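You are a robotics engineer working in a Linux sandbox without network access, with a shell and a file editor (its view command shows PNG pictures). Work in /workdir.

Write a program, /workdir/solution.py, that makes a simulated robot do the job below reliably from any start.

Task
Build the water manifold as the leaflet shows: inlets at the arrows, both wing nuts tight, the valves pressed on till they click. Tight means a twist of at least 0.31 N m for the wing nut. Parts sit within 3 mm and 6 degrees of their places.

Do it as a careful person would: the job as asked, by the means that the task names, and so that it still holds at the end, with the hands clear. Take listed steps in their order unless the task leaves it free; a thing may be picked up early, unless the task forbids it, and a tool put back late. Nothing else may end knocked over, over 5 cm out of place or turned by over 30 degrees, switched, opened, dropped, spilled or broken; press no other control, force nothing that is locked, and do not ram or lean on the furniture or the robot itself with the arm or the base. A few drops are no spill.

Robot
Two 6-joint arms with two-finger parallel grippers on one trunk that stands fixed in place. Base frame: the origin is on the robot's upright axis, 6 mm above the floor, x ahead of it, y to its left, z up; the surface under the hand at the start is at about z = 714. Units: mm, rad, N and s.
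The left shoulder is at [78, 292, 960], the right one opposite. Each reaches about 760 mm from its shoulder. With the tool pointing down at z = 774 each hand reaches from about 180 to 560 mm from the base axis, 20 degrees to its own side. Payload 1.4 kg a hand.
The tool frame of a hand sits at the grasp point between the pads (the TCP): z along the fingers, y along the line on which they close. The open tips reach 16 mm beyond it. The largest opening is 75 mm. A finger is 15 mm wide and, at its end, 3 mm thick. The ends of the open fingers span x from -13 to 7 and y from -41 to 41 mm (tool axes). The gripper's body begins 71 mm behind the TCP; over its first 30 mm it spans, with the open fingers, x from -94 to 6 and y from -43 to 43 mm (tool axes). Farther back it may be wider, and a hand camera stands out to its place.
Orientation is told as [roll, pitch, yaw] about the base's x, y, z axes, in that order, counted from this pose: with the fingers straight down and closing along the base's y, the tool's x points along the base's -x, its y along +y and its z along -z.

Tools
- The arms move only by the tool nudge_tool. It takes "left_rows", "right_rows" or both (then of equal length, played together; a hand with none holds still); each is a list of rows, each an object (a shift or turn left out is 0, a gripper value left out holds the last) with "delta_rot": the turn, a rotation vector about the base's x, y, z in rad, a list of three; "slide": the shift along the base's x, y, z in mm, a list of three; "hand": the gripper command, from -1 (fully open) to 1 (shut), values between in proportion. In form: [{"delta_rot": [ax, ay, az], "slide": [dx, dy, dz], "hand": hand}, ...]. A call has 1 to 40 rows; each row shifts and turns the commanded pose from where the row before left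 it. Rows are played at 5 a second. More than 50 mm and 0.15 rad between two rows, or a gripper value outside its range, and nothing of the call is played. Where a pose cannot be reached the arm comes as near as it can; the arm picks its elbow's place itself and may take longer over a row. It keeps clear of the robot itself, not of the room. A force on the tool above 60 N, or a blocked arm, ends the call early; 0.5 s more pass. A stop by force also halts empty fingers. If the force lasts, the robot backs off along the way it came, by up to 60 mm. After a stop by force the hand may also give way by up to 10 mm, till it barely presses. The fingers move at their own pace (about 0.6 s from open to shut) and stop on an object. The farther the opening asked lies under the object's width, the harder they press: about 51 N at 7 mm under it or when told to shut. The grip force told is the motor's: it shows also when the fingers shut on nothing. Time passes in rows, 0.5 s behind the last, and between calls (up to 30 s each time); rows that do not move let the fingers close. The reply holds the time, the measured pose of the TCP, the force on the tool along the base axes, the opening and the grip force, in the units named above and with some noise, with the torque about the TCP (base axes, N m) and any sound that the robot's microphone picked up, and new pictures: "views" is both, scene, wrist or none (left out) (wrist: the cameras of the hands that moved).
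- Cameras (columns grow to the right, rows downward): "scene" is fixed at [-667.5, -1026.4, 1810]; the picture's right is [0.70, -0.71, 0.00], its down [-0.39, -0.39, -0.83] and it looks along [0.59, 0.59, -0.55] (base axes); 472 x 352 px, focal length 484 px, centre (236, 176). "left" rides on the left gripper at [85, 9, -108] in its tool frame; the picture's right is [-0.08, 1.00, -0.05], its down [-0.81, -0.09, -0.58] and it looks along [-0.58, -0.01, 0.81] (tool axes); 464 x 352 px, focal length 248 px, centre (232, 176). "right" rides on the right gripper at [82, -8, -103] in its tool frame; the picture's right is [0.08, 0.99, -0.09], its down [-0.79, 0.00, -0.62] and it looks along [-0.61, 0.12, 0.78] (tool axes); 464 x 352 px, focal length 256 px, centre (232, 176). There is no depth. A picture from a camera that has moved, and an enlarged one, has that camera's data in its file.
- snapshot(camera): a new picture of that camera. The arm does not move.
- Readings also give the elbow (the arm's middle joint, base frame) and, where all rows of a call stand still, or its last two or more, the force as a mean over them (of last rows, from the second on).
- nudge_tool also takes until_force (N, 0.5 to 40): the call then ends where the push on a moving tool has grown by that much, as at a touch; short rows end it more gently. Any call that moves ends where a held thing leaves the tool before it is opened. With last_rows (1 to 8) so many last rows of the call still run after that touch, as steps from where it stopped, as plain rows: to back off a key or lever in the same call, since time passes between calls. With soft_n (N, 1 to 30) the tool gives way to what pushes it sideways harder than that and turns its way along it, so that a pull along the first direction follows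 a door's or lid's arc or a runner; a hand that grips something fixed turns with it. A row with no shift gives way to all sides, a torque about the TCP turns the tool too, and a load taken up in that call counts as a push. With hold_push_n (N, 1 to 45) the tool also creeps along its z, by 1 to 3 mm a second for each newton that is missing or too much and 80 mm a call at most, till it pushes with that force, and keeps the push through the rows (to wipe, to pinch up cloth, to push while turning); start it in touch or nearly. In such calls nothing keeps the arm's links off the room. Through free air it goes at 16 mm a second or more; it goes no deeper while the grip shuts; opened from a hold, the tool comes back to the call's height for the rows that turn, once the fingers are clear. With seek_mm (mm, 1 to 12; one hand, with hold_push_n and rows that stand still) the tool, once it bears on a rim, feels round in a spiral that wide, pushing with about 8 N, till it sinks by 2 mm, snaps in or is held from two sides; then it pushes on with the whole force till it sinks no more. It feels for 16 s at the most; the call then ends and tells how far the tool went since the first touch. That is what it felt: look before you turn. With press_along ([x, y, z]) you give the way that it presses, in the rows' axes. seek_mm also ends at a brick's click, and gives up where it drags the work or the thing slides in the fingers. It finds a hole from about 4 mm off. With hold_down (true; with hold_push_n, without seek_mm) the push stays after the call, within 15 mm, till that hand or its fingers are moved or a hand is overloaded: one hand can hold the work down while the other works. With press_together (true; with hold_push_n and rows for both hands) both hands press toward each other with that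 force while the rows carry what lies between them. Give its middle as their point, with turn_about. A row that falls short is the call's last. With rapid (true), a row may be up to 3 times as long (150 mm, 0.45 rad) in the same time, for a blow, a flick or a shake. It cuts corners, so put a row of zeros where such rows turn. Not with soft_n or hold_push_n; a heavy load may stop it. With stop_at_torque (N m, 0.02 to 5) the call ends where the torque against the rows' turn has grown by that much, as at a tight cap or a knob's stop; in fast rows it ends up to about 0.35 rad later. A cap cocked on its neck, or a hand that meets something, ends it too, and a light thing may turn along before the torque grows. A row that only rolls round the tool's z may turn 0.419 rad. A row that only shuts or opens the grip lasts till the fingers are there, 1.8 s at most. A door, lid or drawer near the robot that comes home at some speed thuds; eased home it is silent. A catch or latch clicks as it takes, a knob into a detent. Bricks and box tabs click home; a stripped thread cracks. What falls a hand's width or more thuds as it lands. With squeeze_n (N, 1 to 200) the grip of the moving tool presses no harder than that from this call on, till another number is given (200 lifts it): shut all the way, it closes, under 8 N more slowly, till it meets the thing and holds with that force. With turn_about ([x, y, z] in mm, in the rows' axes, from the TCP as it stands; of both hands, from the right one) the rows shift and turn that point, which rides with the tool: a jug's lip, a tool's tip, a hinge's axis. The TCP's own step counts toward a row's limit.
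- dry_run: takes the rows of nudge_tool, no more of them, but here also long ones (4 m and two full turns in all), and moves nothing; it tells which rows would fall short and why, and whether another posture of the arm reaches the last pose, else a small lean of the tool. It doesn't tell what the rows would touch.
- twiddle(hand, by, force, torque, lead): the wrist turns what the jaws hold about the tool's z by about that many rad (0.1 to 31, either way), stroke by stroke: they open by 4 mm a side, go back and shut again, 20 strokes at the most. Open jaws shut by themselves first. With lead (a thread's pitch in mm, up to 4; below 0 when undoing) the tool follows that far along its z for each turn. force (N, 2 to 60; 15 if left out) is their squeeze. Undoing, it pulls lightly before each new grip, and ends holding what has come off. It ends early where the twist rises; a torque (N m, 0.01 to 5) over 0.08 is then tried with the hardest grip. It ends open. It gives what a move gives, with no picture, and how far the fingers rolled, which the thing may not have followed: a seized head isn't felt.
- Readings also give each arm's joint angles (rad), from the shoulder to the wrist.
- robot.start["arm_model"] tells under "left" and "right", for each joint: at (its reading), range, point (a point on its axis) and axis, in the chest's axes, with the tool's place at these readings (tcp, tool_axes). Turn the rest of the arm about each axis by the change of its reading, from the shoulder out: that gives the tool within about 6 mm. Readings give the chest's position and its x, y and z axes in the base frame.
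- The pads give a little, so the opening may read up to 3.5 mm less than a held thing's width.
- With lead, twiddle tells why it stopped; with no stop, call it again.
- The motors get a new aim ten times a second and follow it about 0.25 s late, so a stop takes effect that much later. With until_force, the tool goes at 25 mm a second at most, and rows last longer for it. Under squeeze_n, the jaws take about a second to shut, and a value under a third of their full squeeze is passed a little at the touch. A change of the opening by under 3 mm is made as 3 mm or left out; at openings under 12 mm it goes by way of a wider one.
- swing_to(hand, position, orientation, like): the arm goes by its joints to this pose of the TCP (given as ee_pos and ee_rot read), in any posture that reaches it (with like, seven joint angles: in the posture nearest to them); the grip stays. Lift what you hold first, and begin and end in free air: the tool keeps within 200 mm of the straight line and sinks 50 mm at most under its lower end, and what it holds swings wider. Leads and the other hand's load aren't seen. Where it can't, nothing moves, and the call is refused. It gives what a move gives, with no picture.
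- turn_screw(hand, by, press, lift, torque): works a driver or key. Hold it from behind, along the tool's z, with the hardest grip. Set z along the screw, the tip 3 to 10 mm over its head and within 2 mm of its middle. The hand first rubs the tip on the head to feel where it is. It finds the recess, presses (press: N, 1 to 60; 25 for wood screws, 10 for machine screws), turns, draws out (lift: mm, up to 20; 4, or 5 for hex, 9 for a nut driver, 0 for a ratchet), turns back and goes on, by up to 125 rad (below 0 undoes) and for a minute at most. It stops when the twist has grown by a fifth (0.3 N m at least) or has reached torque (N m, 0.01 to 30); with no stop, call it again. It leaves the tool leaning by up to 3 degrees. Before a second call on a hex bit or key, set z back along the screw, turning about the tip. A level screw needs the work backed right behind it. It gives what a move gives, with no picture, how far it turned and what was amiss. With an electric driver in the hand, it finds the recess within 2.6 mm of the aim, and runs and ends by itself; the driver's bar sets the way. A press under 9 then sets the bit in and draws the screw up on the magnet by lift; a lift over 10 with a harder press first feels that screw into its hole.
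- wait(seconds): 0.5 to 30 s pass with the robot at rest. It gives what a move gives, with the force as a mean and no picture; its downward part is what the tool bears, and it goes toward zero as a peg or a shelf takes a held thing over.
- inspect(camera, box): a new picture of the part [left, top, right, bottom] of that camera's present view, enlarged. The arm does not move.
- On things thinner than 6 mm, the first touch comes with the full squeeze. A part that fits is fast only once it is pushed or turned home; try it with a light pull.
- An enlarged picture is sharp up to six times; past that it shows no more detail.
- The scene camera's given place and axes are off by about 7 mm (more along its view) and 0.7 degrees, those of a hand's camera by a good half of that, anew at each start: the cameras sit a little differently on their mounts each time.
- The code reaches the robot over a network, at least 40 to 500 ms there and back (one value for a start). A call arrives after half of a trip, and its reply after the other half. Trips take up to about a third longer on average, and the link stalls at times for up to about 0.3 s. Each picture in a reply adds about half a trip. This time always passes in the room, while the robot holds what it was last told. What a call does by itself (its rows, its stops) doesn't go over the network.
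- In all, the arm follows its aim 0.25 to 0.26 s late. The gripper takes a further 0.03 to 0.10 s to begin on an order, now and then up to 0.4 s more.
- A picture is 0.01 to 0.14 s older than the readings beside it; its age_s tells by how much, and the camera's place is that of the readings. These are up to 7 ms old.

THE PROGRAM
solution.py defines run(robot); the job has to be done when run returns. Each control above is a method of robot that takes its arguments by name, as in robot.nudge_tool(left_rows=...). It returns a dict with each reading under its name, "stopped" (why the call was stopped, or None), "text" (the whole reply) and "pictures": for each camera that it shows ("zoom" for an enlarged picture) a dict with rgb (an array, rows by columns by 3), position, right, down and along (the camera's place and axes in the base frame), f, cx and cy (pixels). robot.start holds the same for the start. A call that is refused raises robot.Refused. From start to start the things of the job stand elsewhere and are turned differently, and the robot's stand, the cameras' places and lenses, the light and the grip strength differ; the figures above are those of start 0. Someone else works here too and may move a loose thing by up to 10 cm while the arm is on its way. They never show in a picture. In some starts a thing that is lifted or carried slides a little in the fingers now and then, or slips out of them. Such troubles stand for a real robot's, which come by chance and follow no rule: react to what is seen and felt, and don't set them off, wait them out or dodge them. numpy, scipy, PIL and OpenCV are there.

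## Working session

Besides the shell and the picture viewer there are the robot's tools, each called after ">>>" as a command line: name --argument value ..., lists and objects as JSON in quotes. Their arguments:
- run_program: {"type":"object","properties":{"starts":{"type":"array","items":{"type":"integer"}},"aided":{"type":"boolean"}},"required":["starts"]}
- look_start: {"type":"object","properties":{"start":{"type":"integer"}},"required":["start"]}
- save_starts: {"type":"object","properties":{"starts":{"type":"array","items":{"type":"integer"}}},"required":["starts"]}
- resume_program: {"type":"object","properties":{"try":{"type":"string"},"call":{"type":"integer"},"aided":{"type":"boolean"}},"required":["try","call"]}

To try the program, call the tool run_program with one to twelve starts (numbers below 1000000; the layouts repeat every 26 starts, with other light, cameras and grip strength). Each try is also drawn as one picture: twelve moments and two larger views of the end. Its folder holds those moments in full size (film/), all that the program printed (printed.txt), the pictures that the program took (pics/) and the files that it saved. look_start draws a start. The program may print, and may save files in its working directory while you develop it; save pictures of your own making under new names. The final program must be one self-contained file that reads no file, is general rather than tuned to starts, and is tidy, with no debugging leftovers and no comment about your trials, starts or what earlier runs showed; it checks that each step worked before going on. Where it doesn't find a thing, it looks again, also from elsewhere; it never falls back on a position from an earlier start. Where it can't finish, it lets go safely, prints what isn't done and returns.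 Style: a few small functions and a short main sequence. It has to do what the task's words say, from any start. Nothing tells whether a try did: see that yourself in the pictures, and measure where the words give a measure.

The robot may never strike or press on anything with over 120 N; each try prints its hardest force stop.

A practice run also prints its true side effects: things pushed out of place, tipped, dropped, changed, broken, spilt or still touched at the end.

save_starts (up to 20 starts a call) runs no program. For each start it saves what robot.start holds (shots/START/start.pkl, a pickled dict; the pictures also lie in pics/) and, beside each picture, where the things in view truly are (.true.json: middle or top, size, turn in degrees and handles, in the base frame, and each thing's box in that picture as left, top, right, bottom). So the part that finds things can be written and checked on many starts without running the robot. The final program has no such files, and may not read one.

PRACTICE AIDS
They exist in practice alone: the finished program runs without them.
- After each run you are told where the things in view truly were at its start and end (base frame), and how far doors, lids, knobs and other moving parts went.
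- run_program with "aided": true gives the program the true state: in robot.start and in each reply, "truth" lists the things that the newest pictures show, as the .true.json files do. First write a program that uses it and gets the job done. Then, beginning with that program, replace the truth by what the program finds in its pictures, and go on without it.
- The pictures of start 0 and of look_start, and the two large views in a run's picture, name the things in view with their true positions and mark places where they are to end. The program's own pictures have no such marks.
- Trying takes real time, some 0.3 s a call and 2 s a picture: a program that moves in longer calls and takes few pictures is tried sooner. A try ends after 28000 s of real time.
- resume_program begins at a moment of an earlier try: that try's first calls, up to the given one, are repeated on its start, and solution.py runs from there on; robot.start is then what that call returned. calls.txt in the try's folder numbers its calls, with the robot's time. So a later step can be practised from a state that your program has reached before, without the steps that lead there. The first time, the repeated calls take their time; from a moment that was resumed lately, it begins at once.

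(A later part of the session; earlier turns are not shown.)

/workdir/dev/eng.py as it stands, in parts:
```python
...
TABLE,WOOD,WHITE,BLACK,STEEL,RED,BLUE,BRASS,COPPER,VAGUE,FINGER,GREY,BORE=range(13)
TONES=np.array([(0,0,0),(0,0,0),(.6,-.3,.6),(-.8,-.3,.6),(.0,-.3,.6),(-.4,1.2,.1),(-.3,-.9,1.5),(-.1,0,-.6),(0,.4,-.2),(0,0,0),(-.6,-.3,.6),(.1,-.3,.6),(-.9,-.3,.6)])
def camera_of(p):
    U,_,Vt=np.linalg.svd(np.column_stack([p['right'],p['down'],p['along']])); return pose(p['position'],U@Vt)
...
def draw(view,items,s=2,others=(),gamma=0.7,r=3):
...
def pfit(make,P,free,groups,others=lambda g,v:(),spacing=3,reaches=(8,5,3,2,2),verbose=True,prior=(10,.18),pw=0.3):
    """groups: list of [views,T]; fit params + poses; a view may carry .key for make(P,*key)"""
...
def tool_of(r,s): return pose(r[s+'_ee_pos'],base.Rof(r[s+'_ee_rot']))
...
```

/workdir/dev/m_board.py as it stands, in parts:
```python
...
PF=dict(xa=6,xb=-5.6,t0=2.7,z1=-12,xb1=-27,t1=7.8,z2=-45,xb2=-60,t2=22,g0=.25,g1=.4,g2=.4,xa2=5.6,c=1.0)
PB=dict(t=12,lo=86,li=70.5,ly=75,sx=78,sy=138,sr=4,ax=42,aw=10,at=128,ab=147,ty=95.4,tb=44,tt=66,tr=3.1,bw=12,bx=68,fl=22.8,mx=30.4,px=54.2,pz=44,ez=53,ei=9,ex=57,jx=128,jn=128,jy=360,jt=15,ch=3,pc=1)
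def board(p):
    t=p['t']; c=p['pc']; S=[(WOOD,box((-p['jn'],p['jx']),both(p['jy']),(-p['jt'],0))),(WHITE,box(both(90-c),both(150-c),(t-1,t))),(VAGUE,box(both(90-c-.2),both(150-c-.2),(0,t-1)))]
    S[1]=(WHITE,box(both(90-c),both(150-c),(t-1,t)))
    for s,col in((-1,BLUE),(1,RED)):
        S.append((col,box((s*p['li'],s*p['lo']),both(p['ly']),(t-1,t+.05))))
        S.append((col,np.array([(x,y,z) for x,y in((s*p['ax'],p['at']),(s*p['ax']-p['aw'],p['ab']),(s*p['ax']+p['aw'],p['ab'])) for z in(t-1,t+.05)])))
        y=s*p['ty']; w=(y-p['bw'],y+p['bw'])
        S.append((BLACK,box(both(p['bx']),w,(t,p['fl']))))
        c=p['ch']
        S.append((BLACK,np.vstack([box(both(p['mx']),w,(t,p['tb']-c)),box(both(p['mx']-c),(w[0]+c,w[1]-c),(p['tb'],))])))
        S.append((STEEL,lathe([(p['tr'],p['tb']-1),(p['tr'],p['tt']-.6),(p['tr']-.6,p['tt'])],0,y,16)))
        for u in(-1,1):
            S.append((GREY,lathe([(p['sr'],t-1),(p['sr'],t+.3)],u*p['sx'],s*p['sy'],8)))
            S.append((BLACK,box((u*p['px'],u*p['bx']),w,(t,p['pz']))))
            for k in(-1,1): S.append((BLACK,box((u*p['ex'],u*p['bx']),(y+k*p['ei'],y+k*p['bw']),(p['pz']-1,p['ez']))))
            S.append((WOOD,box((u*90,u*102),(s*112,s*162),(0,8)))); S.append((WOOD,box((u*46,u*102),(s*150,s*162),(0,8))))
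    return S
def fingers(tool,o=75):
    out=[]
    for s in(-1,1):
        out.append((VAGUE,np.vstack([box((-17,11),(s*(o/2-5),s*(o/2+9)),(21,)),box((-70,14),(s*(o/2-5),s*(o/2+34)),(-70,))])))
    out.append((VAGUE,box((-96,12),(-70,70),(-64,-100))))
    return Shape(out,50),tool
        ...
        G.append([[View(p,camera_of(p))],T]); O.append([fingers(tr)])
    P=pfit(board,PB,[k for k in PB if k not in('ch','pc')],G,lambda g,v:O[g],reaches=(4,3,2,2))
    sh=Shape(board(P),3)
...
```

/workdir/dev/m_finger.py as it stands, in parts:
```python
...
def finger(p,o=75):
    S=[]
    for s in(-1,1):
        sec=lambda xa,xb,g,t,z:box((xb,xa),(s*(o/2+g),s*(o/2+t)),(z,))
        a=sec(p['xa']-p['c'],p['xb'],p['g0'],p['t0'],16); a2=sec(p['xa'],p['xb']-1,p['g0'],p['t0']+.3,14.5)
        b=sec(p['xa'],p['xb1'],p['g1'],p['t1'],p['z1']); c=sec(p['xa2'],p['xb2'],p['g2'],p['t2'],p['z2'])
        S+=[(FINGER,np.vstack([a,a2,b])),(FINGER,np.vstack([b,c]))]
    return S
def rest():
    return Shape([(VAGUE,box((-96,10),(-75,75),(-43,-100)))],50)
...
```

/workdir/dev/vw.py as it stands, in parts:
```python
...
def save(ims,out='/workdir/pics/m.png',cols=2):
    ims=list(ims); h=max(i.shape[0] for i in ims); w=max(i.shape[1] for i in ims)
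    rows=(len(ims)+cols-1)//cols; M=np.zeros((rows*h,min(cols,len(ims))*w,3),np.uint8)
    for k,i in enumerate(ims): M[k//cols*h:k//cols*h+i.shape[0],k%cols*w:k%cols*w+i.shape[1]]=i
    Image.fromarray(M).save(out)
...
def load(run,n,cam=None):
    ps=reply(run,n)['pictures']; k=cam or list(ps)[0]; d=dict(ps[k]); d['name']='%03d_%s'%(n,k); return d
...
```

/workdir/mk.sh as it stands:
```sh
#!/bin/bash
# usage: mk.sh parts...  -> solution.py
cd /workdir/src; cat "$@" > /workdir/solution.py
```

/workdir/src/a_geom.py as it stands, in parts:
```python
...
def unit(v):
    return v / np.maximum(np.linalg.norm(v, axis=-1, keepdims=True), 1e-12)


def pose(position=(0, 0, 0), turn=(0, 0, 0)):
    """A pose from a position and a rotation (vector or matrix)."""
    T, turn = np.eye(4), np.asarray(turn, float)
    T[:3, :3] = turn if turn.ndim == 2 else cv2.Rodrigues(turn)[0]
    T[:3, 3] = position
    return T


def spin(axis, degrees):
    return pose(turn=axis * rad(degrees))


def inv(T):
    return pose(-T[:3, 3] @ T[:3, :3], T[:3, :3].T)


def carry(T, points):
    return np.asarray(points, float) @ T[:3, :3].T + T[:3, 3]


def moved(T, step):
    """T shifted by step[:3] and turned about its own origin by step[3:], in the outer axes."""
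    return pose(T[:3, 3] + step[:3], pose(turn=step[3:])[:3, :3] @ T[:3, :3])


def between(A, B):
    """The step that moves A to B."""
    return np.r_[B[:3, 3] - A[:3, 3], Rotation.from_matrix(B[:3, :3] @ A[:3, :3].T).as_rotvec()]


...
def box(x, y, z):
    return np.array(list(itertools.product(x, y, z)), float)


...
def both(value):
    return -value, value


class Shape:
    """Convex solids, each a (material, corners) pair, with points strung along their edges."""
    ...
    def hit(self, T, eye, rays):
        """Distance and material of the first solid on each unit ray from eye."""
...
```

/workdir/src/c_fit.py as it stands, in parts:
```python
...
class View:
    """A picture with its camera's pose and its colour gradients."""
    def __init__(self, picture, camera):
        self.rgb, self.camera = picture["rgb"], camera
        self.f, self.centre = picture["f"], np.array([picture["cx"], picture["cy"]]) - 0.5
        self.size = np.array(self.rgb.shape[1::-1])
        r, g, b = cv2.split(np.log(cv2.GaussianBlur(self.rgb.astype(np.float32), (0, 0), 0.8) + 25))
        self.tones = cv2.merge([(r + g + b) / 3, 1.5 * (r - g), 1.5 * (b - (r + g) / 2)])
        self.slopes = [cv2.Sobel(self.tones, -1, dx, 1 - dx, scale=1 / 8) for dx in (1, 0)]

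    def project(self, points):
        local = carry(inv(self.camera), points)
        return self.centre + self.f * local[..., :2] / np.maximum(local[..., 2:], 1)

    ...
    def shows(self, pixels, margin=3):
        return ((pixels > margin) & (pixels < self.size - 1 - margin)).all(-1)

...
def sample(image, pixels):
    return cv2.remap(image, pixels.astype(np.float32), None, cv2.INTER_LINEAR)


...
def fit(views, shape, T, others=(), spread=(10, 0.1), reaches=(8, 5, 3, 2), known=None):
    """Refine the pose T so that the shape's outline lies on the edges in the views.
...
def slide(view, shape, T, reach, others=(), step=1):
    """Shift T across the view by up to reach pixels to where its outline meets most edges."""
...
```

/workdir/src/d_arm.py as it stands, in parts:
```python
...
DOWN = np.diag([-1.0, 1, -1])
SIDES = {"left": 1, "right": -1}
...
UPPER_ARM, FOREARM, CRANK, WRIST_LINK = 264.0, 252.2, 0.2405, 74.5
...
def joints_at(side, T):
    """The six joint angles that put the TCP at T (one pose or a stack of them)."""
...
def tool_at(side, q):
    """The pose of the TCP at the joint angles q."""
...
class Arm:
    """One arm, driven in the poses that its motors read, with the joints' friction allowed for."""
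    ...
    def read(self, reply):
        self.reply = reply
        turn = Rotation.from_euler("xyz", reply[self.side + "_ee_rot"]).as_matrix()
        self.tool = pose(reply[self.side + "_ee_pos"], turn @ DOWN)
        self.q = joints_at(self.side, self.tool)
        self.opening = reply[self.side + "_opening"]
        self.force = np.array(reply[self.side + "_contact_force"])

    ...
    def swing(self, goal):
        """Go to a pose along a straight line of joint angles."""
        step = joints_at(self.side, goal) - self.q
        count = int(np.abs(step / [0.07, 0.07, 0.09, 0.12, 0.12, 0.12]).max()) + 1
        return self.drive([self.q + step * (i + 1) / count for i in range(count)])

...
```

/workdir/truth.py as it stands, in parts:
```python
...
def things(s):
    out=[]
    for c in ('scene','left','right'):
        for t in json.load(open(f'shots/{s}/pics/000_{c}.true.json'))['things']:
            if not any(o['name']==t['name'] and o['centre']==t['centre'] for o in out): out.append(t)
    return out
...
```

```bash
cd /workdir; python3 -c "
from truth import *
seen=set()
for s in range(26):
  for t in things(s):
    if 'board' in t['name'] or 'leaf' in t['name']:
      k=(t['name'],tuple(t['size']),t['foot_top_z'][1]-t['foot_top_z'][0])
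      if k not in seen: seen.add(k); print(s,t)
" | cut -c1-250; cd dev; python3 - <<'E'
from m_board import *
P,Ts=pickle.load(open('board2.pkl','rb'))
cal=pickle.load(open('cal.pkl','rb'))[::2]
ims=[]
for z in (0,):
  acc=[]
  for (run,side,n,q,tr,tt,T0,B0,p),T in zip(cal,Ts[6:]):
    if 'start0' not in str(run) and run!=0: continue
    v=View(p,camera_of(p)); s=2.4
    gy,gx=np.mgrid[160:-160:-1/s,390:-390:-1/s]
    pts=carry(T,np.stack([gy,gx,np.full_like(gx,z+3)],-1)); px=v.project(pts)
    im=sample(v.rgb,px).astype(float); d,m=fingers(tr)[0].hit(tr,v.camera[:3,3],unit(pts.reshape(-1,3)-v.camera[:3,3]))
    ok=v.shows(px)&(m.reshape(gx.shape)==0); im=im/im[ok].mean()*120; im[~ok]=np.nan; acc.append(im)
  print(len(acc)); ims.append(np.nan_to_num(np.nanmedian(acc,0)).clip(0,255).astype(np.uint8))
im=ims[0]
for y in range(-350,351,50):
  for x in range(-150,151,50): cv2.drawMarker(im,(int((390-y)*s),int((160-x)*s)),(0,255,0),0,7)
save([im],cols=1)
E
```

```text
0 {'name': 'manifold backboard', 'centre': [409.0, -32.0, 763.0], 'size': [300.0, 180.0, 70.0], 'yaw': -88.0, 'tilt': 0, 'foot_top_z': [729.0, 798.0], 'box': [204, 171, 295, 228]}
0 {'name': 'manifold job board', 'centre': [409.0, -32.0, 726.0], 'size': [720.0, 260.0, 25.0], 'yaw': -88.0, 'tilt': 0, 'foot_top_z': [714.0, 739.0], 'box': [162, 154, 350, 268]}
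4 {'name': 'manifold backboard', 'centre': [429.0, -75.0, 772.0], 'size': [300.0, 180.0, 70.0], 'yaw': -86.0, 'tilt': 0, 'foot_top_z': [737.0, 807.0], 'box': [179, 156, 314, 256]}
4 {'name': 'manifold leaflet', 'centre': [702.0, -159.0, 855.0], 'size': [420.0, 193.0, 265.0], 'yaw': -83.0, 'tilt': 0, 'foot_top_z': [722.0, 988.0], 'box': [268, 61, 472, 256]}
14 {'name': 'manifold leaflet', 'centre': [674.0, -105.0, 844.0], 'size': [420.0, 193.0, 265.0], 'yaw': -93.0, 'tilt': 0, 'foot_top_z': [712.0, 977.0], 'box': [263, 76, 423, 237]}
14<stdin>:14: RuntimeWarning: All-NaN slice encountered
```

View /workdir/pics/m.png

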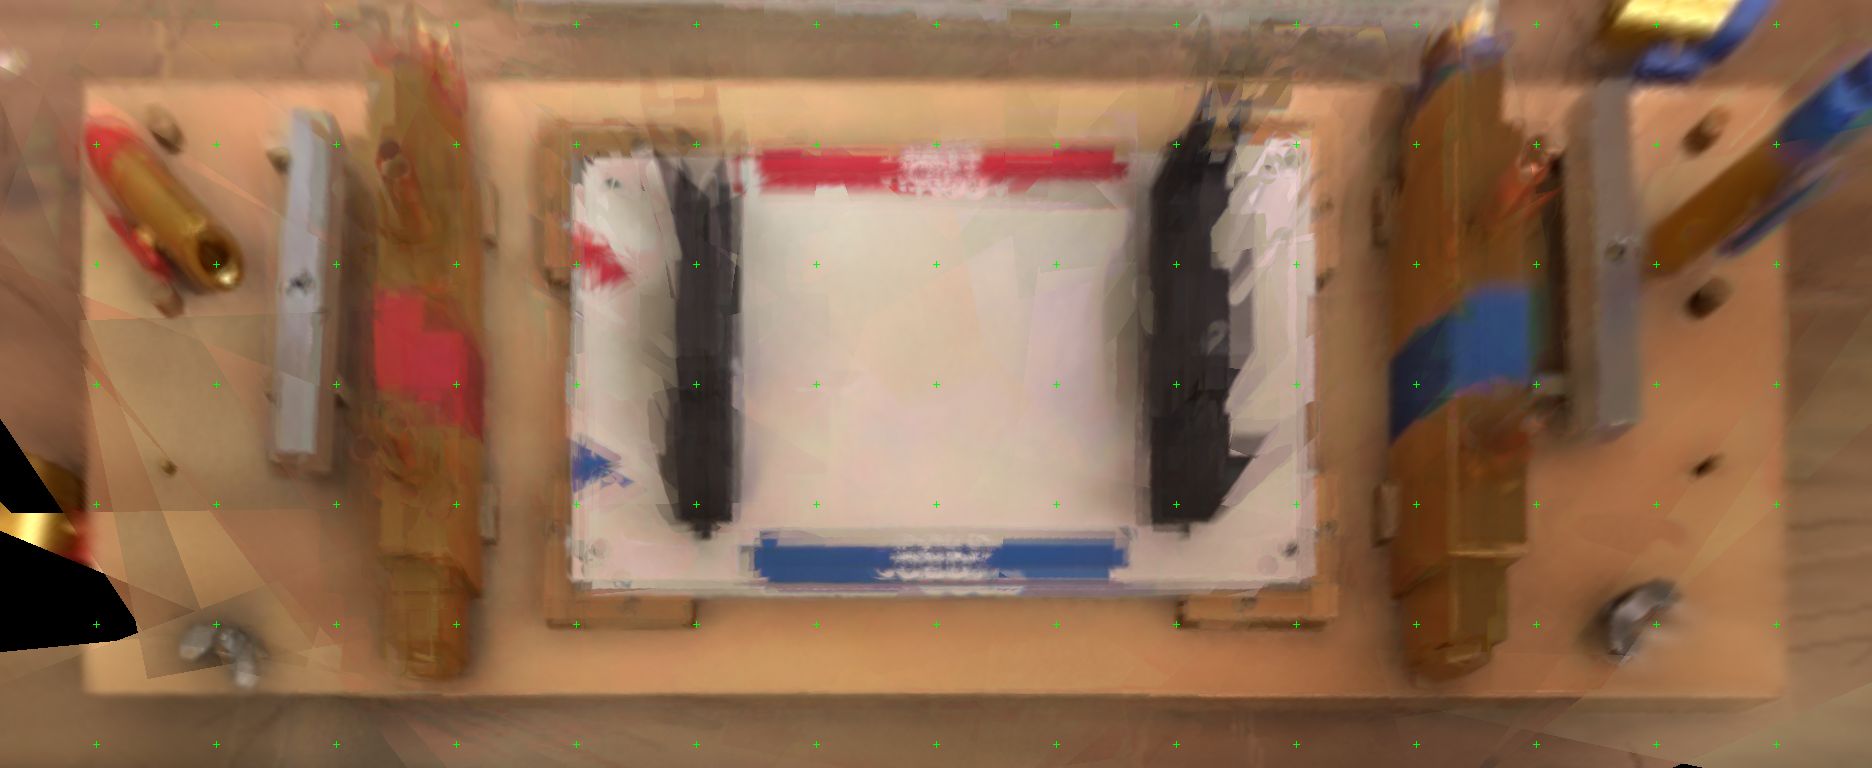

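```bash
cd /workdir; python3 - <<'E'
s=open('src/c_fit.py').read()
a=s.index("        r, g, b = cv2.split"); b=s.index("    def project")
s=s[:a]+'''        smooth = cv2.GaussianBlur(self.rgb.astype(np.float32) + 25, (0, 0), 0.8)
        self.tones = cv2.transform(np.log(smooth), TONE_AXES)
        smooth = smooth ** GAM
        around = cv2.blur(cv2.blur(smooth, (21, 21)), (21, 21)) * GAM
        self.slopes = [cv2.transform(cv2.Sobel(smooth, -1, dx, 1 - dx, scale=1 / 8) / around, TONE_AXES)
                       for dx in (1, 0)]

'''+s[b:]
open('src/c_fit.py','w').write(s)
s=open('dev/eng.py').read()
s=s.replace("def camera_of","import os\nGAM=float(os.environ.get('GAM',1))\nTONE_AXES=np.array([(1/3,1/3,1/3),(1.5,-1.5,0),(-.75,-.75,1.5)])\ndef camera_of")
open('dev/eng.py','w').write(s)
s=open('dev/m_board.py').read()
a=s.index("PB=dict"); b=s.index("    for s,col in")
s=s[:a]+'''PB=dict(t=16,lo=86,li=70,ly=75,sx=78,sy=138,sr=4,ax=42,aw=10,at=128,ab=147,ty=95.2,tb=48,tt=70,tr=3.1,bw=12,bx=68,fl=26.7,mx=30.4,px=54.2,pz=47,ez=56,ei=9,ex=57,ch=3,wx=90,wy=150)
def board(p):
    t=p['t']; S=[(WOOD,box(both(130),both(360),(-.1,0))),(WHITE,box(both(p['wx']),both(p['wy']),(t-1,t))),(VAGUE,box(both(p['wx']-.2),both(p['wy']-.2),(0,t-1)))]
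'''+s[b:]
s=s.replace("S.append((WOOD,box((u*90,u*102),(s*112,s*162),(0,8)))); S.append((WOOD,box((u*46,u*102),(s*150,s*162),(0,8))))","pass")
s=s[:s.index("    P=pfit(board")]+'''    for g in G: g[1]=g[1]@pose((0,0,-3.7))
    free=[k for k in PB if k not in('ch',)]
    P=pfit(board,PB,free,G,lambda g,v:O[g],reaches=(4,3,2,2))
    free=[k for k in free if k not in('t','ty','ax','sx','sy')]
    pfit(board,P,free,G[:6],lambda g,v:O[g],reaches=(3,2,2))
    pfit(board,P,free,G[6:],lambda g,v:O[6+g],reaches=(3,2,2))
    sh=Shape(board(P),3)
    save([draw(G[i][0][k],[(sh,G[i][1])],1.3,O[i]) for i,k in((0,0),(1,2),(2,1),(9,0),(20,0),(40,0))],cols=3)
    pickle.dump((P,[T for v,T in G]),open('board2.pkl','wb'))
'''
open('dev/m_board.py','w').write(s)
E
cd dev; for g in 2.2 1.6 1; do echo GAM $g; GAM=$g python3 m_board.py | sed 's/([0-9.]*)//g'; done
```

```text
GAM 2.2
t=15.86, lo=86.22, li=69.87, ly=75.34, sx=78.12, sy=138.17, sr=4.18, ax=42.08, aw=11.50, at=126.53, ab=147.43, ty=95.20, tb=48.15, tt=69.71, tr=3.02, bw=11.94, bx=67.90, fl=26.83, mx=30.53, px=53.92, pz=47.49, ez=56.55, ei=8.57, ex=57.09, wx=89.82, wy=149.47 | inl 0.93 med 0.13
lo=86.19, li=69.97, ly=75.22, sr=4.15, aw=11.27, at=126.84, ab=147.21, tb=47.92, tt=69.57, tr=3.05, bw=11.99, bx=67.94, fl=26.66, mx=30.59, px=53.79, pz=47.72, ez=56.56, ei=8.51, ex=57.17, wx=89.81, wy=149.54 | inl 0.96 med 0.15
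lo=86.21, li=69.80, ly=75.41, sr=4.18, aw=11.59, at=126.29, ab=147.51, tb=48.31, tt=69.91, tr=2.95, bw=11.91, bx=67.91, fl=26.95, mx=30.48, px=54.03, pz=47.06, ez=56.56, ei=8.66, ex=57.02, wx=89.81, wy=149.46 | inl 0.93 med 0.12
GAM 1.6
t=15.91, lo=86.02, li=70.02, ly=75.15, sx=78.09, sy=138.12, sr=4.08, ax=42.06, aw=11.17, at=126.87, ab=147.22, ty=95.18, tb=48.09, tt=69.69, tr=3.04, bw=11.87, bx=67.81, fl=26.76, mx=30.47, px=53.99, pz=47.36, ez=56.45, ei=8.62, ex=57.14, wx=89.88, wy=149.54 | inl 0.93 med 0.14
lo=86.03, li=70.05, ly=75.10, sr=4.07, aw=11.05, at=127.05, ab=147.04, tb=47.90, tt=69.55, tr=3.06, bw=11.95, bx=67.88, fl=26.62, mx=30.54, px=53.88, pz=47.64, ez=56.47, ei=8.58, ex=57.22, wx=89.83, wy=149.56 | inl 0.96 med 0.15
lo=86.01, li=69.99, ly=75.19, sr=4.08, aw=11.23, at=126.68, ab=147.32, tb=48.21, tt=69.85, tr=3.01, bw=11.82, bx=67.78, fl=26.83, mx=30.38, px=54.16, pz=47.02, ez=56.45, ei=8.70, ex=57.07, wx=89.88, wy=149.54 | inl 0.93 med 0.13
GAM 1
t=15.97, lo=85.81, li=70.17, ly=74.94, sx=78.04, sy=138.07, sr=3.98, ax=42.03, aw=10.77, at=127.24, ab=146.94, ty=95.16, tb=48.05, tt=69.72, tr=3.06, bw=11.79, bx=67.71, fl=26.69, mx=30.38, px=54.06, pz=47.21, ez=56.34, ei=8.67, ex=57.21, wx=89.94, wy=149.59 | inl 0.94 med 0.15
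lo=85.84, li=70.13, ly=74.96, sr=4.01, aw=10.78, at=127.29, ab=146.83, tb=47.90, tt=69.54, tr=3.07, bw=11.89, bx=67.81, fl=26.59, mx=30.47, px=53.99, pz=47.56, ez=56.37, ei=8.64, ex=57.30, wx=89.86, wy=149.57 | inl 0.96 med 0.17
lo=85.78, li=70.21, ly=74.95, sr=3.97, aw=10.79, at=127.19, ab=147.02, tb=48.11, tt=69.87, tr=3.06, bw=11.73, bx=67.63, fl=26.69, mx=30.27, px=54.31, pz=46.98, ez=56.32, ei=8.74, ex=57.17, wx=89.94, wy=149.64 | inl 0.93 med 0.14
```

```bash
cd /workdir/dev; sed -i "s/GAM=float(os.environ.get('GAM',1))/GAM=2.0/" eng.py; python3 - <<'E'
s=open('m_board.py').read()
a=s.index("PB=dict"); b=s.index("def board")
s=s[:a]+"PB=dict(t=16,lo=86.1,li=70,ly=75.2,sx=78.1,sy=138.1,sr=4.1,ax=42,aw=11.2,at=127,ab=147.2,ty=95.2,tb=48,tt=69.8,tr=3.05,bw=12,bx=68,fl=26.8,mx=30.5,px=53.9,pz=47.6,ez=56.6,ei=8.55,ex=57.1,ch=3,wx=89.8,wy=149.6)\n"+s[b:]
open('m_board.py','w').write(s)
E
cat > an12.py <<'E'
from m_board import *
import time
sh=Shape(board(PB),5); out=[]; t=time.time()
FS=Shape(m_finger.finger(PF),2); RS=m_finger.rest()
for run,side,n,q,tr,tt,T,B0,p in pickle.load(open('cal.pkl','rb')):
    v=View(p,camera_of(p)); T,q,I=fit([v],sh,T@pose((0,0,-3.7)),[fingers(tr)],(30,.1),(4,3,2,2))
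    v2=View(p,inv(tr)@camera_of(p)); F,_=slide(v2,FS,np.eye(4),20,[(RS,np.eye(4))]); F,qf,_=fit([v2],FS,F,[(RS,F)],(6,.005))
    out.append(dict(run=run,side=side,n=n,q=q,tool=tr,T=T,B0=B0,cam=v.camera,I=I,F=F,qf=qf))
print(time.time()-t,np.sort([o['q'] for o in out])[:10],np.median([o['q'] for o in out]))
for key in sorted({(o['run'],o['side']) for o in out}):
    F=np.array([o['F'][:3,3] for o in out if (o['run'],o['side'])==key and o['qf']>.7]); print(key,len(F),np.median(F,0),F.std(0))
pickle.dump(out,open('cal2.pkl','wb'))
E
python3 an12.py
```

```text
6.943881034851074 [0.51 0.52 0.86 0.87 0.87 0.87 0.88 0.88 0.88 0.89] 0.9312262675403535
('008_start0', 'left') 13 [ 3.68  2.61 -8.51] [0.14 0.11 0.26]
('008_start0', 'right') 14 [ 3.76  0.5  -0.63] [0.2  0.11 0.24]
('008_start14', 'left') 12 [ 3.45  0.09 -3.34] [0.19 0.16 0.25]
('008_start14', 'right') 14 [-0.67  0.98  2.07] [0.16 0.16 0.31]
('008_start3', 'left') 13 [1.6  1.5  3.78] [0.28 0.19 0.21]
('008_start3', 'right') 13 [ 2.7   0.2  -0.69] [0.17 0.17 0.24]
('008_start8', 'left') 12 [-4.9   2.52  1.37] [0.14 0.19 0.29]
('008_start8', 'right') 14 [-4.12  0.01  6.14] [0.2  0.19 0.33]
```

```bash
cd /workdir/dev; cat > an13.py <<'E'
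from eng import *
from scipy.optimize import least_squares
D=[o for o in pickle.load(open('cal2.pkl','rb')) if o['q']>.8]
keys=sorted({(o['run'],o['side']) for o in D})
for key in keys:
    d=[o for o in D if (o['run'],o['side'])==key]
    F=pose(np.median([o['F'][:3,3] for o in d],0))
    for o in d:
        o['true']=inv(o['T'])@o['tool']@F; o['qr']=joints_at(o['side'],o['tool']); o['dq']=joints_at(o['side'],o['B0']@o['true'])-o['qr']
    dq=np.array([o['dq'] for o in d])*1000; print(key,dq.mean(0).round(1),dq.std(0).round(1))
def levers(side,q):
    T=tool_at(side,q); ahead=np.array([np.cos(q[0]),np.sin(q[0]),0]); across=np.cross(Z,ahead)
    a=[q[1],q[1]+q[2]-CRANK,q[1:4].sum()]; link=np.sin(a[2])*ahead+np.cos(a[2])*Z; pivot=np.cross(across,link)
    z,x=T[:3,2],T[:3,0]
    tq=lambda ax,v:np.cross(v,-Z)@ax
    return np.sin(a),[tq(across,z),tq(across,x)],[tq(pivot,z),tq(pivot,x)],tq(z,x)
def feats(side,q):
    s,p,r,w=levers(side,q)
    return [(1,s[0]),(1,s[1]),(1,s[2]),(1,p[0]),(2,s[1]),(2,s[2]),(2,p[0]),(3,s[2]),(3,p[0]),(4,r[0]),(5,w)]
for o in D: o['f']=feats(o['side'],o['qr']); 
nf=len(D[0]['f']); runs=sorted({k[0] for k in keys})
def resid(x,mode):
    k=x[:nf]; off=x[nf:nf+48].reshape(8,6); cam=x[nf+48:nf+96].reshape(8,6); B=x[nf+96:nf+120].reshape(4,6); sc=x[nf+120:].reshape(8,6)
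    out=[]
    for o in D:
        i=keys.index((o['run'],o['side'])); dq=off[i].copy()
        for kk,(j,v) in zip(k,o['f']): dq[j]+=kk*v*(1+(sc[i,j] if mode==1 else 0))
        if mode==2: dq+=sc[i]*(o['qr']-[0,.5,1.6,.8,0,0])*100
        P=tool_at(o['side'],o['qr']+dq/1000)@moved(np.eye(4),cam[i]*[1,1,1,.001,.001,.001])
        out.append(between(P,moved(o['B0'],B[runs.index(o['run'])]*[1,1,1,.001,.001,.001])@o['true'])*[1,1,1,300,300,300])
    return np.r_[np.ravel(out),k/200,off.ravel()/60,(cam/[1,1,1,8,8,8]).ravel(),(B/[1,1,1,.1,.1,6]).ravel(),sc.ravel()/.5]
for mode in(0,1,2):
    r=least_squares(resid,np.zeros(nf+168),args=(mode,),loss='soft_l1'); x=r.x
    e=r.fun[:6*len(D)].reshape(-1,6); print('mode',mode,'rms',np.sqrt((e**2).mean(0))/[1,1,1,5.2,5.2,5.2],'k',x[:nf].round(1))
    if mode!=1: print(x[nf:nf+48].reshape(8,6).round(0));print(x[nf+48:nf+96].reshape(8,6).round(1))
    if mode: print(x[nf+120:].reshape(8,6))
E
time python3 an13.py
```

```text
('008_start0', 'left') [ 11.6  37.  -39.9  52.7  12.8 -10.3] [11.3 11.3 23.2 20.4  5.1 10.3]
('008_start0', 'right') [-7.5 -8.4 12.4 -9.1 16.6 10.9] [ 5.6  6.6 10.5 11.4  4.7  7.2]
('008_start14', 'left') [  0.4  -9.   17.3  -9.2  12.5 -66. ] [3.4 4.5 6.5 6.6 4.4 3.9]
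('008_start14', 'right') [ 14.4 -42.1  41.6 -45.3 -14.5  46.7] [11.1 10.5 15.5 19.   7.9  8.5]
('008_start3', 'left') [ -8.2 -30.1  44.3 -41.7  14.1 -39.7] [ 4.6  7.1 15.6 14.2  3.7  4.5]
('008_start3', 'right') [-32.9   6.5   2.9  29.4  52.5  24.3] [ 3.5  6.8 11.2  7.6  3.6  2.8]
('008_start8', 'left') [ 1.2  9.3 -3.8  3.3 -5.8 59.8] [3.3 5.7 9.7 8.3 3.2 3.5]
('008_start8', 'right') [ 19.4 -71.5  78.1 -87.1  11.2  45.6] [15.9 28.2 37.4 41.2  7.5 15.3]
mode 0 rms [0.91 0.9  1.   0.18 0.13 0.16] k [  9.8   4.3  49.4 -45.2  16.6 -48.6  41.5  39.1 -20.2  -0.1   0.6]
[[ 26. -12.  -5.  41.  12. -17.]
 [ 10.  -7. -14. -14.  23.   6.]
 [ 14. -11.  -7. -13.  12. -64.]
 [  6. -17.  -8. -43.  -6.  26.]
 [-10. -25.   6. -35.   9. -28.]
 [-37. -13.   1.  17.  51.  34.]
 [ 35.  -4. -11.  -5.  -6.  59.]
 [ 22.  -8. -18. -80.  19.  14.]]
[[-0.3 -0.1  1.3 -4.1  4.1 -0.1]
 [-0.1 -0.  -0.4 10.4 -2.5  0.2]
 [ 0.5  0.2  0.4 -1.4  3.3 -1.4]
 [-0.4  0.7 -0.6  2.3  2.1 -1.2]
 [-0.3 -0.2 -0.9 -4.4 -3.8  0.2]
 [-0.   0.2  0.   1.5  3.  -0. ]
 [ 0.3 -0.   0.5 -1.1  1.9  0.8]
 [ 0.3  0.7 -1.3 -2.1 -4.5 -1.3]]
mode 1 rms [0.89 0.88 0.97 0.18 0.13 0.16] k [ 11.3   2.   55.5 -46.9  23.3 -10.1  -4.3  10.8  14.5  -0.2   0.7]
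[[-0.   -0.13 -0.17  0.13  0.01  0.01]
 [-0.   -0.35  0.26  0.04  0.   -0.01]
 [ 0.   -0.25 -0.16 -0.02  0.    0.02]
 [-0.    0.28 -0.11 -0.05  0.   -0.04]
 [ 0.    0.03  0.17 -0.27  0.01 -0.  ]
 [ 0.   -0.45 -0.2  -0.17  0.01  0.  ]
 [ 0.   -0.07 -0.46  0.15 -0.02 -0.01]
 [-0.    0.36  0.19  0.01 -0.01  0.02]]
mode 2 rms [0.87 0.88 0.92 0.16 0.15 0.17] k [ -2.3   1.1  75.1 -69.6  11.3 -77.9  69.2  66.7 -41.1  -7.1   3.2]
[[ 21.  -0.  -3.  39.  11. -17.]
 [  6.   1.  -7. -18.  24.   8.]
 [  6.   1.  -6. -14.  12. -65.]
 [ -0. -14.   7. -45.  -6.  26.]
 [ -4. -25.  22. -41.   8. -28.]
 [-35.  -1.   3.  16.  51.  34.]
 [ 33.   4.  -6.  -6.  -6.  59.]
 [ 20.  -4.  -6. -84.  18.  15.]]
[[-0.3 -0.1  1.  -3.9  4.  -0. ]
 [-0.1 -0.1 -0.4 10.4 -2.4  0.4]
 [ 0.5  0.2  0.4 -1.9  2.9 -1.3]
 [-0.3  0.6 -0.7  2.5  2.2 -1.1]
 [-0.2 -0.3 -0.3 -4.5 -3.9  0.5]
 [-0.   0.1  0.1  2.4  2.6  0.3]
 [ 0.2  0.1  0.6 -2.   3.4  0.4]
 [ 0.3  0.8 -1.8 -3.3 -3.8 -1.5]]
[[-0.05  0.08 -0.01  0.02  0.04  0.01]
 [ 0.03  0.13  0.02  0.08  0.07 -0.02]
 [-0.06  0.1   0.02  0.04  0.04 -0.01]
 [ 0.07  0.11 -0.05  0.01  0.08  0.  ]
 [ 0.07  0.2   0.04  0.08  0.06  0.  ]
 [ 0.04  0.06  0.    0.06  0.04  0.01]
 [ 0.02  0.1  -0.   -0.01  0.15  0.01]
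 [ 0.01  0.14 -0.02  0.03  0.1   0.  ]]
real	5m13.615s
user	5m24.397s
sys	0m0.173s
```

```bash
cd /workdir/dev; cat > an14.py <<'E'
from eng import *
import os
D=[o for o in pickle.load(open('cal2.pkl','rb')) if o['q']>.8]
keys=sorted({(o['run'],o['side']) for o in D}); runs=sorted({k[0] for k in keys})
if not os.path.exists('hist.pkl'):
    H={}
    for run in runs:
        fs=sorted(glob.glob(f'../runs/{run}/log/*.pkl')); R=[pickle.load(open(f,'rb'))[2] for f in fs]
        for s in SIDES: H[run,s]=np.array([joints_at(s,tool_of(r,s)) for r in R])
    pickle.dump(H,open('hist.pkl','wb'))
H=pickle.load(open('hist.pkl','rb'))
def play(h,w):
    s=np.zeros(6)
    for d in np.diff(h,axis=0): s=np.clip(s-d,-w,w)
    return s/w
def levers(side,q):
    T=tool_at(side,q); ahead=np.array([np.cos(q[0]),np.sin(q[0]),0]); across=np.cross(Z,ahead)
    a=[q[1],q[1]+q[2]-CRANK,q[1:4].sum()]; link=np.sin(a[2])*ahead+np.cos(a[2])*Z; pivot=np.cross(across,link)
    z,x=T[:3,2],T[:3,0]; tq=lambda ax,v:np.cross(v,-Z)@ax
    return np.sin(a),tq(across,z),tq(pivot,z),tq(z,x)
for key in keys:
    d=[o for o in D if (o['run'],o['side'])==key]; F=pose(np.median([o['F'][:3,3] for o in d],0))
    for o in d: o['true']=o['B0']@inv(o['T'])@o['tool']@F; o['qr']=joints_at(o['side'],o['tool'])
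def solve(feat,w=.003,show=False,base=False):
    nf=len(feat(D[0],w)); n=nf+48+48+24+48; x=np.zeros(n)
    pr=np.r_[np.full(nf,100.),np.full(48,40.),np.tile([.5,.5,.5,5,5,5],8),np.tile([1,1,1,.1,.1,6],4),np.tile([10,10,10,.01,.01,.01] if base else [.01]*6,8)]
    for it in range(3):
        A=[];E=[]
        for o in D:
            i=keys.index((o['run'],o['side'])); M=np.zeros((6,n)); M[:,nf+6*i:nf+6*i+6]=np.eye(6)
            for k,(j,v) in enumerate(feat(o,w)): M[j,k]=v
            q=o['qr']+M@x/1000; T=tool_at(o['side'],q)
            J=np.array([between(T,tool_at(o['side'],q+1e-3*e)) for e in np.eye(6)]).T; a=J@M
            S=np.diag([1,1,1,.001,.001,.001]); RR=np.kron(np.eye(2),T[:3,:3])@S
            a[:,nf+48+6*i:][:,:6]=RR; r=runs.index(o['run'])
            lever=np.eye(6); lever[:3,3:]=-np.cross(np.eye(3),T[:3,3]-o['B0'][:3,3]); a[:,nf+96+6*r:][:,:6]=-lever@S
            a[:,nf+120+6*i:][:,:6]=S
            e=between(T,o['true'])+J@M@x; W=np.array([1,1,1,300,300,300.])[:,None]/.5
            A.append(a*W);E.append(e*W[:,0])
        A=np.vstack(A);E=np.concatenate(E); x=np.linalg.solve(A.T@A+np.diag(pr**-2.),A.T@E)
    e=(E-A@x).reshape(-1,6)*.5
    print('rms',np.sqrt((e**2).mean(0))/[1,1,1,5.2,5.2,5.2],'k',x[:nf].round(1))
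    if show: print(x[nf:nf+48].reshape(8,6).round(0));print(x[nf+48:nf+96].reshape(8,6).round(1)); print(x[nf+96:nf+120].reshape(4,6).round(1)); print(x[nf+120:].reshape(8,6)[:,:3].round(1))
    return e
def sag(o):
    s,p,r,w=levers(o['side'],o['qr']); return [(1,s[0]),(1,s[1]),(1,p),(2,s[1]),(2,p),(3,p),(4,r),(5,w)]
def bl(o,w): return list(enumerate(play(H[o['run'],o['side']][:o['n']+1],np.full(6,w))))
solve(lambda o,w:[(0,0)])
solve(lambda o,w:sag(o))
for w in(.002,.003,.005,.008): print(w,end=' '); solve(lambda o,w:sag(o)+bl(o,w),w)
solve(lambda o,w:sag(o)+bl(o,w),.003,True,True)
E
time python3 an14.py
```

```text
rms [0.93 0.99 1.09 0.2  0.17 0.16] k [0.]
rms [0.86 0.88 0.98 0.18 0.14 0.17] k [  9.8   2.1   8.9  17.9 -13.8  23.9   0.1   0.3]
0.002 rms [0.75 0.62 0.97 0.17 0.13 0.13] k [ 10.3   4.9   9.8  12.6 -14.6  25.    0.2   1.8   2.6   0.9   0.6   1.1   1.3   0.7]
0.003 rms [0.75 0.61 0.99 0.17 0.13 0.12] k [ 10.    4.1   9.   13.3 -13.9  23.9   0.3   0.6   3.    0.4   0.3   0.7   1.4   0.6]
0.005 rms [0.8  0.69 0.98 0.18 0.13 0.14] k [  9.3   2.9   8.5  18.5 -13.3  23.    0.   -0.5   2.6   0.2   0.4  -0.    1.    0.5]
0.008 rms [0.83 0.77 0.97 0.18 0.14 0.15] k [  9.2   1.5   8.2  18.9 -12.8  23.2   0.2  -1.    1.8   0.3   0.7  -0.5   0.8   0.5]
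rms [0.62 0.55 0.95 0.17 0.12 0.12] k [ 8.7 18.2  5.4 -3.1 -6.1 17.9  0.8  0.5  3.1  0.2  0.2  0.5  1.4  0.8]
[[  2. -26.   9.  46.  11. -20.]
 [ -9. -21.  -1.  -8.  23.   8.]
 [  1. -24.   1.  -1.  12. -66.]
 [ -6. -24.  -3. -34.  -6.  26.]
 [ -2. -22.  -4. -23.   8. -31.]
 [-17. -28.  11.  28.  49.  43.]
 [  5. -21.  15.  -7.  -6.  61.]
 [-15. -17.  -4. -79.  20.   8.]]
[[-0.2 -0.   0.3 -5.   3.4 -0.2]
 [-0.5  0.2  0.  10.6 -2.6 -0.9]
 [ 0.2  0.1  0.  -2.2  2.7 -1.3]
 [-0.1  0.5  0.4  2.3  2.6 -1.7]
 [-0.  -0.2 -0.4 -5.4 -3.9  0.3]
 [-0.5  0.4 -0.4  2.2  2.8 -1.1]
 [ 0.2  0.  -0.3 -0.1  1.2  0.9]
 [ 0.4 -0.1 -0.6 -2.3 -5.2  0.4]]
[[-0.1  0.   0.   0.   0.1  1.2]
 [ 0.1 -0.   0.   0.   0.2  1.3]
 [ 0.   0.   0.  -0.   0.  -1.5]
 [ 0.2  0.  -0.  -0.   0.2  2.3]]
[[ 10.3  -1.3  -2.5]
 [ -3.3  -2.8  -1.4]
 [ -1.4   1.9  -3. ]
 [-11.3   0.2  -0.9]
 [ -7.1   1.4  -0.8]
 [  5.   -5.1  -3.8]
 [  1.   -2.5   0.3]
 [-20.9   1.5   1.8]]
real	0m3.537s
user	0m5.708s
sys	0m0.076s
```

```bash
cd /workdir/dev; python3 - <<'E'
s=open('an14.py').read()
s=s.replace("""            A.append(a*W);E.append(e*W[:,0])
""","""            L=np.eye(6); L[:3,3:]=-np.cross(np.eye(3),o['B0'][:3,3]+(0,0,30)-T[:3,3]).T*-1; L[:3,3:]=np.array([np.cross(ax,o['B0'][:3,3]+(0,0,30)-T[:3,3]) for ax in np.eye(3)]).T
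            W=np.diag([1,1,1,WR,WR,WR])@L/.5
            A.append(W@a);E.append(W@e)
""").replace("/[1,1,1,5.2,5.2,5.2]","/[1,1,1,WR/57.3,WR/57.3,WR/57.3]").replace("def solve","WR=150\ndef solve")
s=s[:s.index("solve(lambda o,w:[(0,0)])")]+'''
solve(lambda o,w:sag(o))
solve(lambda o,w:sag(o)+bl(o,w),.003)
solve(lambda o,w:sag(o)+bl(o,w),.002,base=True)
solve(lambda o,w:sag(o)+bl(o,w),.003,True,True)
'''
open('an14.py','w').write(s)
E
python3 an14.py
```

```text
rms [0.86 0.99 0.75 0.23 0.25 0.17] k [ 11.2  -4.8   9.1  21.4 -16.   26.5  -3.8   1.5]
rms [0.69 0.64 0.79 0.22 0.24 0.13] k [ 11.2  -2.9   9.4  17.  -16.   26.3  -3.8   1.7   3.    0.2   0.2   0.6   1.2   1.3]
rms [0.61 0.64 0.67 0.22 0.22 0.11] k [ 10.9   7.    7.7   6.1 -10.8  22.1  -2.6   2.5   2.7   0.8   0.5   0.8   1.2   1.3]
rms [0.61 0.61 0.71 0.23 0.23 0.1 ] k [10.   6.9  6.6  4.7 -9.6 20.7 -2.6  1.   3.2  0.2  0.2  0.4  1.4  1.1]
[[  1. -20.   4.  48.   9. -22.]
 [ -9. -16.  -1. -10.  26.   9.]
 [  1. -17.  -0.  -3.   8. -68.]
 [ -8. -19.  -6. -32.  -2.  25.]
 [ -1. -13.  -5. -28.   5. -32.]
 [-17. -21.  10.  25.  53.  45.]
 [  7. -15.  13.  -7. -14.  57.]
 [-17. -13.  -5. -79.  24.   8.]]
[[-0.4 -0.1 -0.  -5.3  4.2 -0.1]
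 [-0.2  0.3 -0.2 11.2 -3.7 -1.3]
 [ 0.3 -0.2 -0.  -2.3  1.4 -0.4]
 [-0.1  0.6  0.5  3.4  1.9 -2.1]
 [ 0.  -0.4 -0.2 -6.4 -4.4  1.3]
 [-0.5  0.6 -0.3  4.3  2.7 -2. ]
 [ 0.5 -0.6 -0.2 -2.7 -0.5  3.6]
 [ 0.5  0.2 -0.6 -0.7 -5.5 -0.9]]
[[-0.1  0.   0.1  0.   0.   1.3]
 [ 0.1 -0.   0.  -0.   0.1  1.5]
 [ 0.   0.   0.  -0.   0.  -1.6]
 [ 0.2  0.  -0.  -0.   0.1  2.5]]
[[ 11.6  -0.9  -3.8]
 [ -1.4  -2.6  -1.6]
 [  0.6   2.   -2.5]
 [ -9.6   0.5  -1.1]
 [ -6.3   2.    0.3]
 [  6.2  -5.7  -3.8]
 [  3.3  -1.5   0.6]
 [-19.1   1.4   1.2]]
```

```bash
cd /workdir; cat > src/x_dither.py <<'E'

import pickle
def run(robot):
    rb=robot; rng=np.random.default_rng(1); rec=[]
    BAND=np.array([.008,.025,.017,.017,.016,.016])
    for s in SIDES:
        A=Arm(rb,s)
        for k,G in enumerate([pose((400,200*SIDES[s],900),DOWN),pose((540,150*SIDES[s],900),spin(Y,-30)[:3,:3]@DOWN)]):
            A.swing(G); q0=joints_at(s,G)
            for v,(hi,lo,n,hold) in enumerate([(1.5,.7,8,2),(1.6,.7,18,2),(1.5,.7,12,3),(2.2,.8,30,1)]):
                for i in range(8):
                    q=q0+rng.normal(0,.005,6)
                    sg=np.array([1,1,-1,1,1,1])
                    aims=[tool_at(s,q+sg*BAND*a*(-1)**j) for j,a in enumerate(np.linspace(hi,lo,n)) for _ in range(hold)]
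                    A.play(aims+[tool_at(s,q)])
                    rec.append((s,k,v,q,A.q-q,between(tool_at(s,q),A.tool)))
        A.swing(pose((250,380*SIDES[s],1000),DOWN))
    pickle.dump(rec,open('rec.pkl','wb'))
E
./mk.sh a_geom.py d_arm.py x_dither.py
```

```text
(no output)
```

>>> run_program --starts '[3]'

```text
start 3: the program ran to its end; ended at 894 s after 134 calls; force stops 0; side effects: none; picture: runs/011_start3/film.png
truly, at the start (base frame, mm): red manifold bar middle [511.0, 264.0, 760.0], turned -174.0 degrees; blue manifold bar middle [555.0, -144.0, 760.0], turned -174.0 degrees; clamp strap middle [531.0, 322.0, 749.0], turned 98.0 degrees; clamp strap middle [601.0, -193.0, 749.0], turned 90.0 degrees; wing nut middle [416.0, 373.0, 743.0], turned 152.0 degrees; wing nut middle [529.0, -248.0, 743.0], turned -143.0 degrees; red valve middle [538.0, 442.0, 731.0], turned -85.0 degrees; red valve middle [586.0, 451.0, 738.0], turned 110.0 degrees; blue valve middle [603.0, -230.0, 763.0], turned -80.0 degrees; blue valve middle [746.0, -266.0, 731.0], turned 160.0 degrees; work light middle [334.0, -637.0, 890.0], turned -38.0 degrees
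truly, at the end (base frame, mm): red manifold bar middle [511.0, 264.0, 760.0], turned -174.0 degrees; blue manifold bar middle [555.0, -144.0, 760.0], turned -174.0 degrees; clamp strap middle [531.0, 322.0, 749.0], turned 98.0 degrees; clamp strap middle [601.0, -193.0, 749.0], turned 90.0 degrees; wing nut middle [416.0, 373.0, 743.0], turned 152.0 degrees; wing nut middle [529.0, -248.0, 743.0], turned -143.0 degrees; red valve middle [538.0, 442.0, 731.0], turned -85.0 degrees; red valve middle [586.0, 451.0, 738.0], turned 110.0 degrees; blue valve middle [603.0, -230.0, 763.0], turned -80.0 degrees; blue valve middle [746.0, -266.0, 731.0], turned 160.0 degrees; work light middle [334.0, -637.0, 890.0], turned -38.0 degrees
```

```bash
cd /workdir/dev; cat > an15.py <<'E'
import pickle,numpy as np,sys
np.set_printoptions(precision=1,suppress=True,linewidth=170)
rec=pickle.load(open(f'../runs/{sys.argv[1]}/rec.pkl','rb'))
for key in sorted({r[:3] for r in rec}):
    d=np.array([r[4] for r in rec if r[:3]==key])*1000; e=np.array([r[5] for r in rec if r[:3]==key])
    print(key,'mean',d.mean(0),'sd',d.std(0),'pos sd',e[:,:3].std(0).round(2).tolist())
E
python3 an15.py 011_start3
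```

```text
('left', 0, 0) mean [-0.6  2.1  6.6 -0.8 -2.4 -0.2] sd [0.8 1.9 3.5 1.7 0.9 1.6] pos sd [0.68, 0.34, 0.71]
('left', 0, 1) mean [ 1.4  1.   9.5 -3.4 -3.3  2. ] sd [1.9 1.4 2.5 2.2 0.6 1.9] pos sd [0.64, 0.73, 0.76]
('left', 0, 2) mean [ 2.4  2.8 10.7 -6.4 -3.8  2.1] sd [0.9 1.3 1.1 1.2 0.6 1.6] pos sd [0.49, 0.43, 0.44]
('left', 0, 3) mean [ 3.7  3.7  9.3 -4.9 -2.1  3.7] sd [2.  2.8 2.2 1.8 1.2 0.7] pos sd [0.42, 0.74, 1.05]
('left', 1, 0) mean [ 1.8  0.3 17.7 -9.2 -5.1  1.3] sd [1.2 1.6 2.1 2.9 0.9 1.8] pos sd [0.54, 0.55, 0.96]
('left', 1, 1) mean [ 1.4 -0.  16.1 -9.7 -4.7  0.8] sd [0.7 1.8 2.1 2.  1.1 1.4] pos sd [0.6, 0.38, 0.7]
('left', 1, 2) mean [ 1.   0.6 14.5 -8.7 -4.6 -0.4] sd [0.9 1.5 3.7 2.6 1.2 2. ] pos sd [0.53, 0.41, 0.73]
('left', 1, 3) mean [ 1.4 -0.4 17.2 -9.4 -5.8  0.8] sd [1.2 2.3 4.2 2.6 1.1 0.7] pos sd [0.57, 0.52, 0.48]
('right', 0, 0) mean [ 0.3  4.7  2.2  0.4 -1.7  0.8] sd [0.8 1.6 2.6 1.9 0.9 1.1] pos sd [0.63, 0.4, 0.56]
('right', 0, 1) mean [ 1.6  5.3  0.2  0.8 -2.   1.1] sd [1.4 1.9 2.3 2.2 1.1 1.2] pos sd [0.88, 0.39, 0.31]
('right', 0, 2) mean [ 1.4  4.9  2.4  0.2 -0.1  1.9] sd [1.4 2.2 3.4 1.9 0.4 1.2] pos sd [0.63, 0.55, 0.86]
('right', 0, 3) mean [ 2.1  6.6  2.9 -1.5  0.3  4.7] sd [1.4 3.2 2.4 2.2 2.5 0.9] pos sd [0.71, 0.71, 0.89]
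('right', 1, 0) mean [ 2.6  6.1  5.7 -3.4  0.4  2. ] sd [1.  2.4 2.  2.8 1.6 1.5] pos sd [0.67, 0.51, 1.0]
('right', 1, 1) mean [ 2.   2.7 10.  -5.5 -0.6  0.8] sd [0.5 1.9 3.3 2.6 1.1 1.3] pos sd [0.66, 0.21, 1.18]
('right', 1, 2) mean [ 2.1  1.6  8.3 -6.   1.5  0.6] sd [0.9 2.7 2.9 3.2 0.9 1. ] pos sd [0.66, 0.42, 1.22]
('right', 1, 3) mean [ 2.6  4.6  9.8 -5.4  2.   2.9] sd [1.5 5.4 3.5 2.7 1.9 2.5] pos sd [0.71, 0.7, 2.4]
```

```bash
cd /workdir; cat > src/x_dither.py <<'E'

import pickle
def run(robot):
    rb=robot; rng=np.random.default_rng(1); rec=[]
    BAND=np.array([.009,.025,.017,.017,.016,.016])
    for s in SIDES:
        A=Arm(rb,s)
        G=pose((400,80*SIDES[s],850),DOWN)
        A.swing(G); q0=joints_at(s,G)
        for v,(hi,lo,n,hold) in enumerate([(1.7,.7,10,2),(1.5,.6,19,2),(1.5,.7,9,4)]):
          sg=np.array([1,1,-1,1,1,1])
          for mode in(0,1):
            q=q0+rng.normal(0,.01,6); c=q.copy()
            for i in range(7):
                aims=[tool_at(s,c+sg*BAND*a*(-1)**j) for j,a in enumerate(np.linspace(hi,lo,n)) for _ in range(hold)]
                A.play(aims+[tool_at(s,c)])
                p=rb.snapshot(camera=s)['pictures'][s] if v==0 else None
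                rec.append((s,mode,v,q,A.q-q,between(tool_at(s,q),A.tool),A.tool,p))
                if mode: c-=(A.q-q)*(1 if i==0 else .6)
        A.swing(pose((250,380*SIDES[s],1000),DOWN))
    pickle.dump(rec,open('rec.pkl','wb'))
E
./mk.sh a_geom.py d_arm.py x_dither.py
```

```text
(no output)
```

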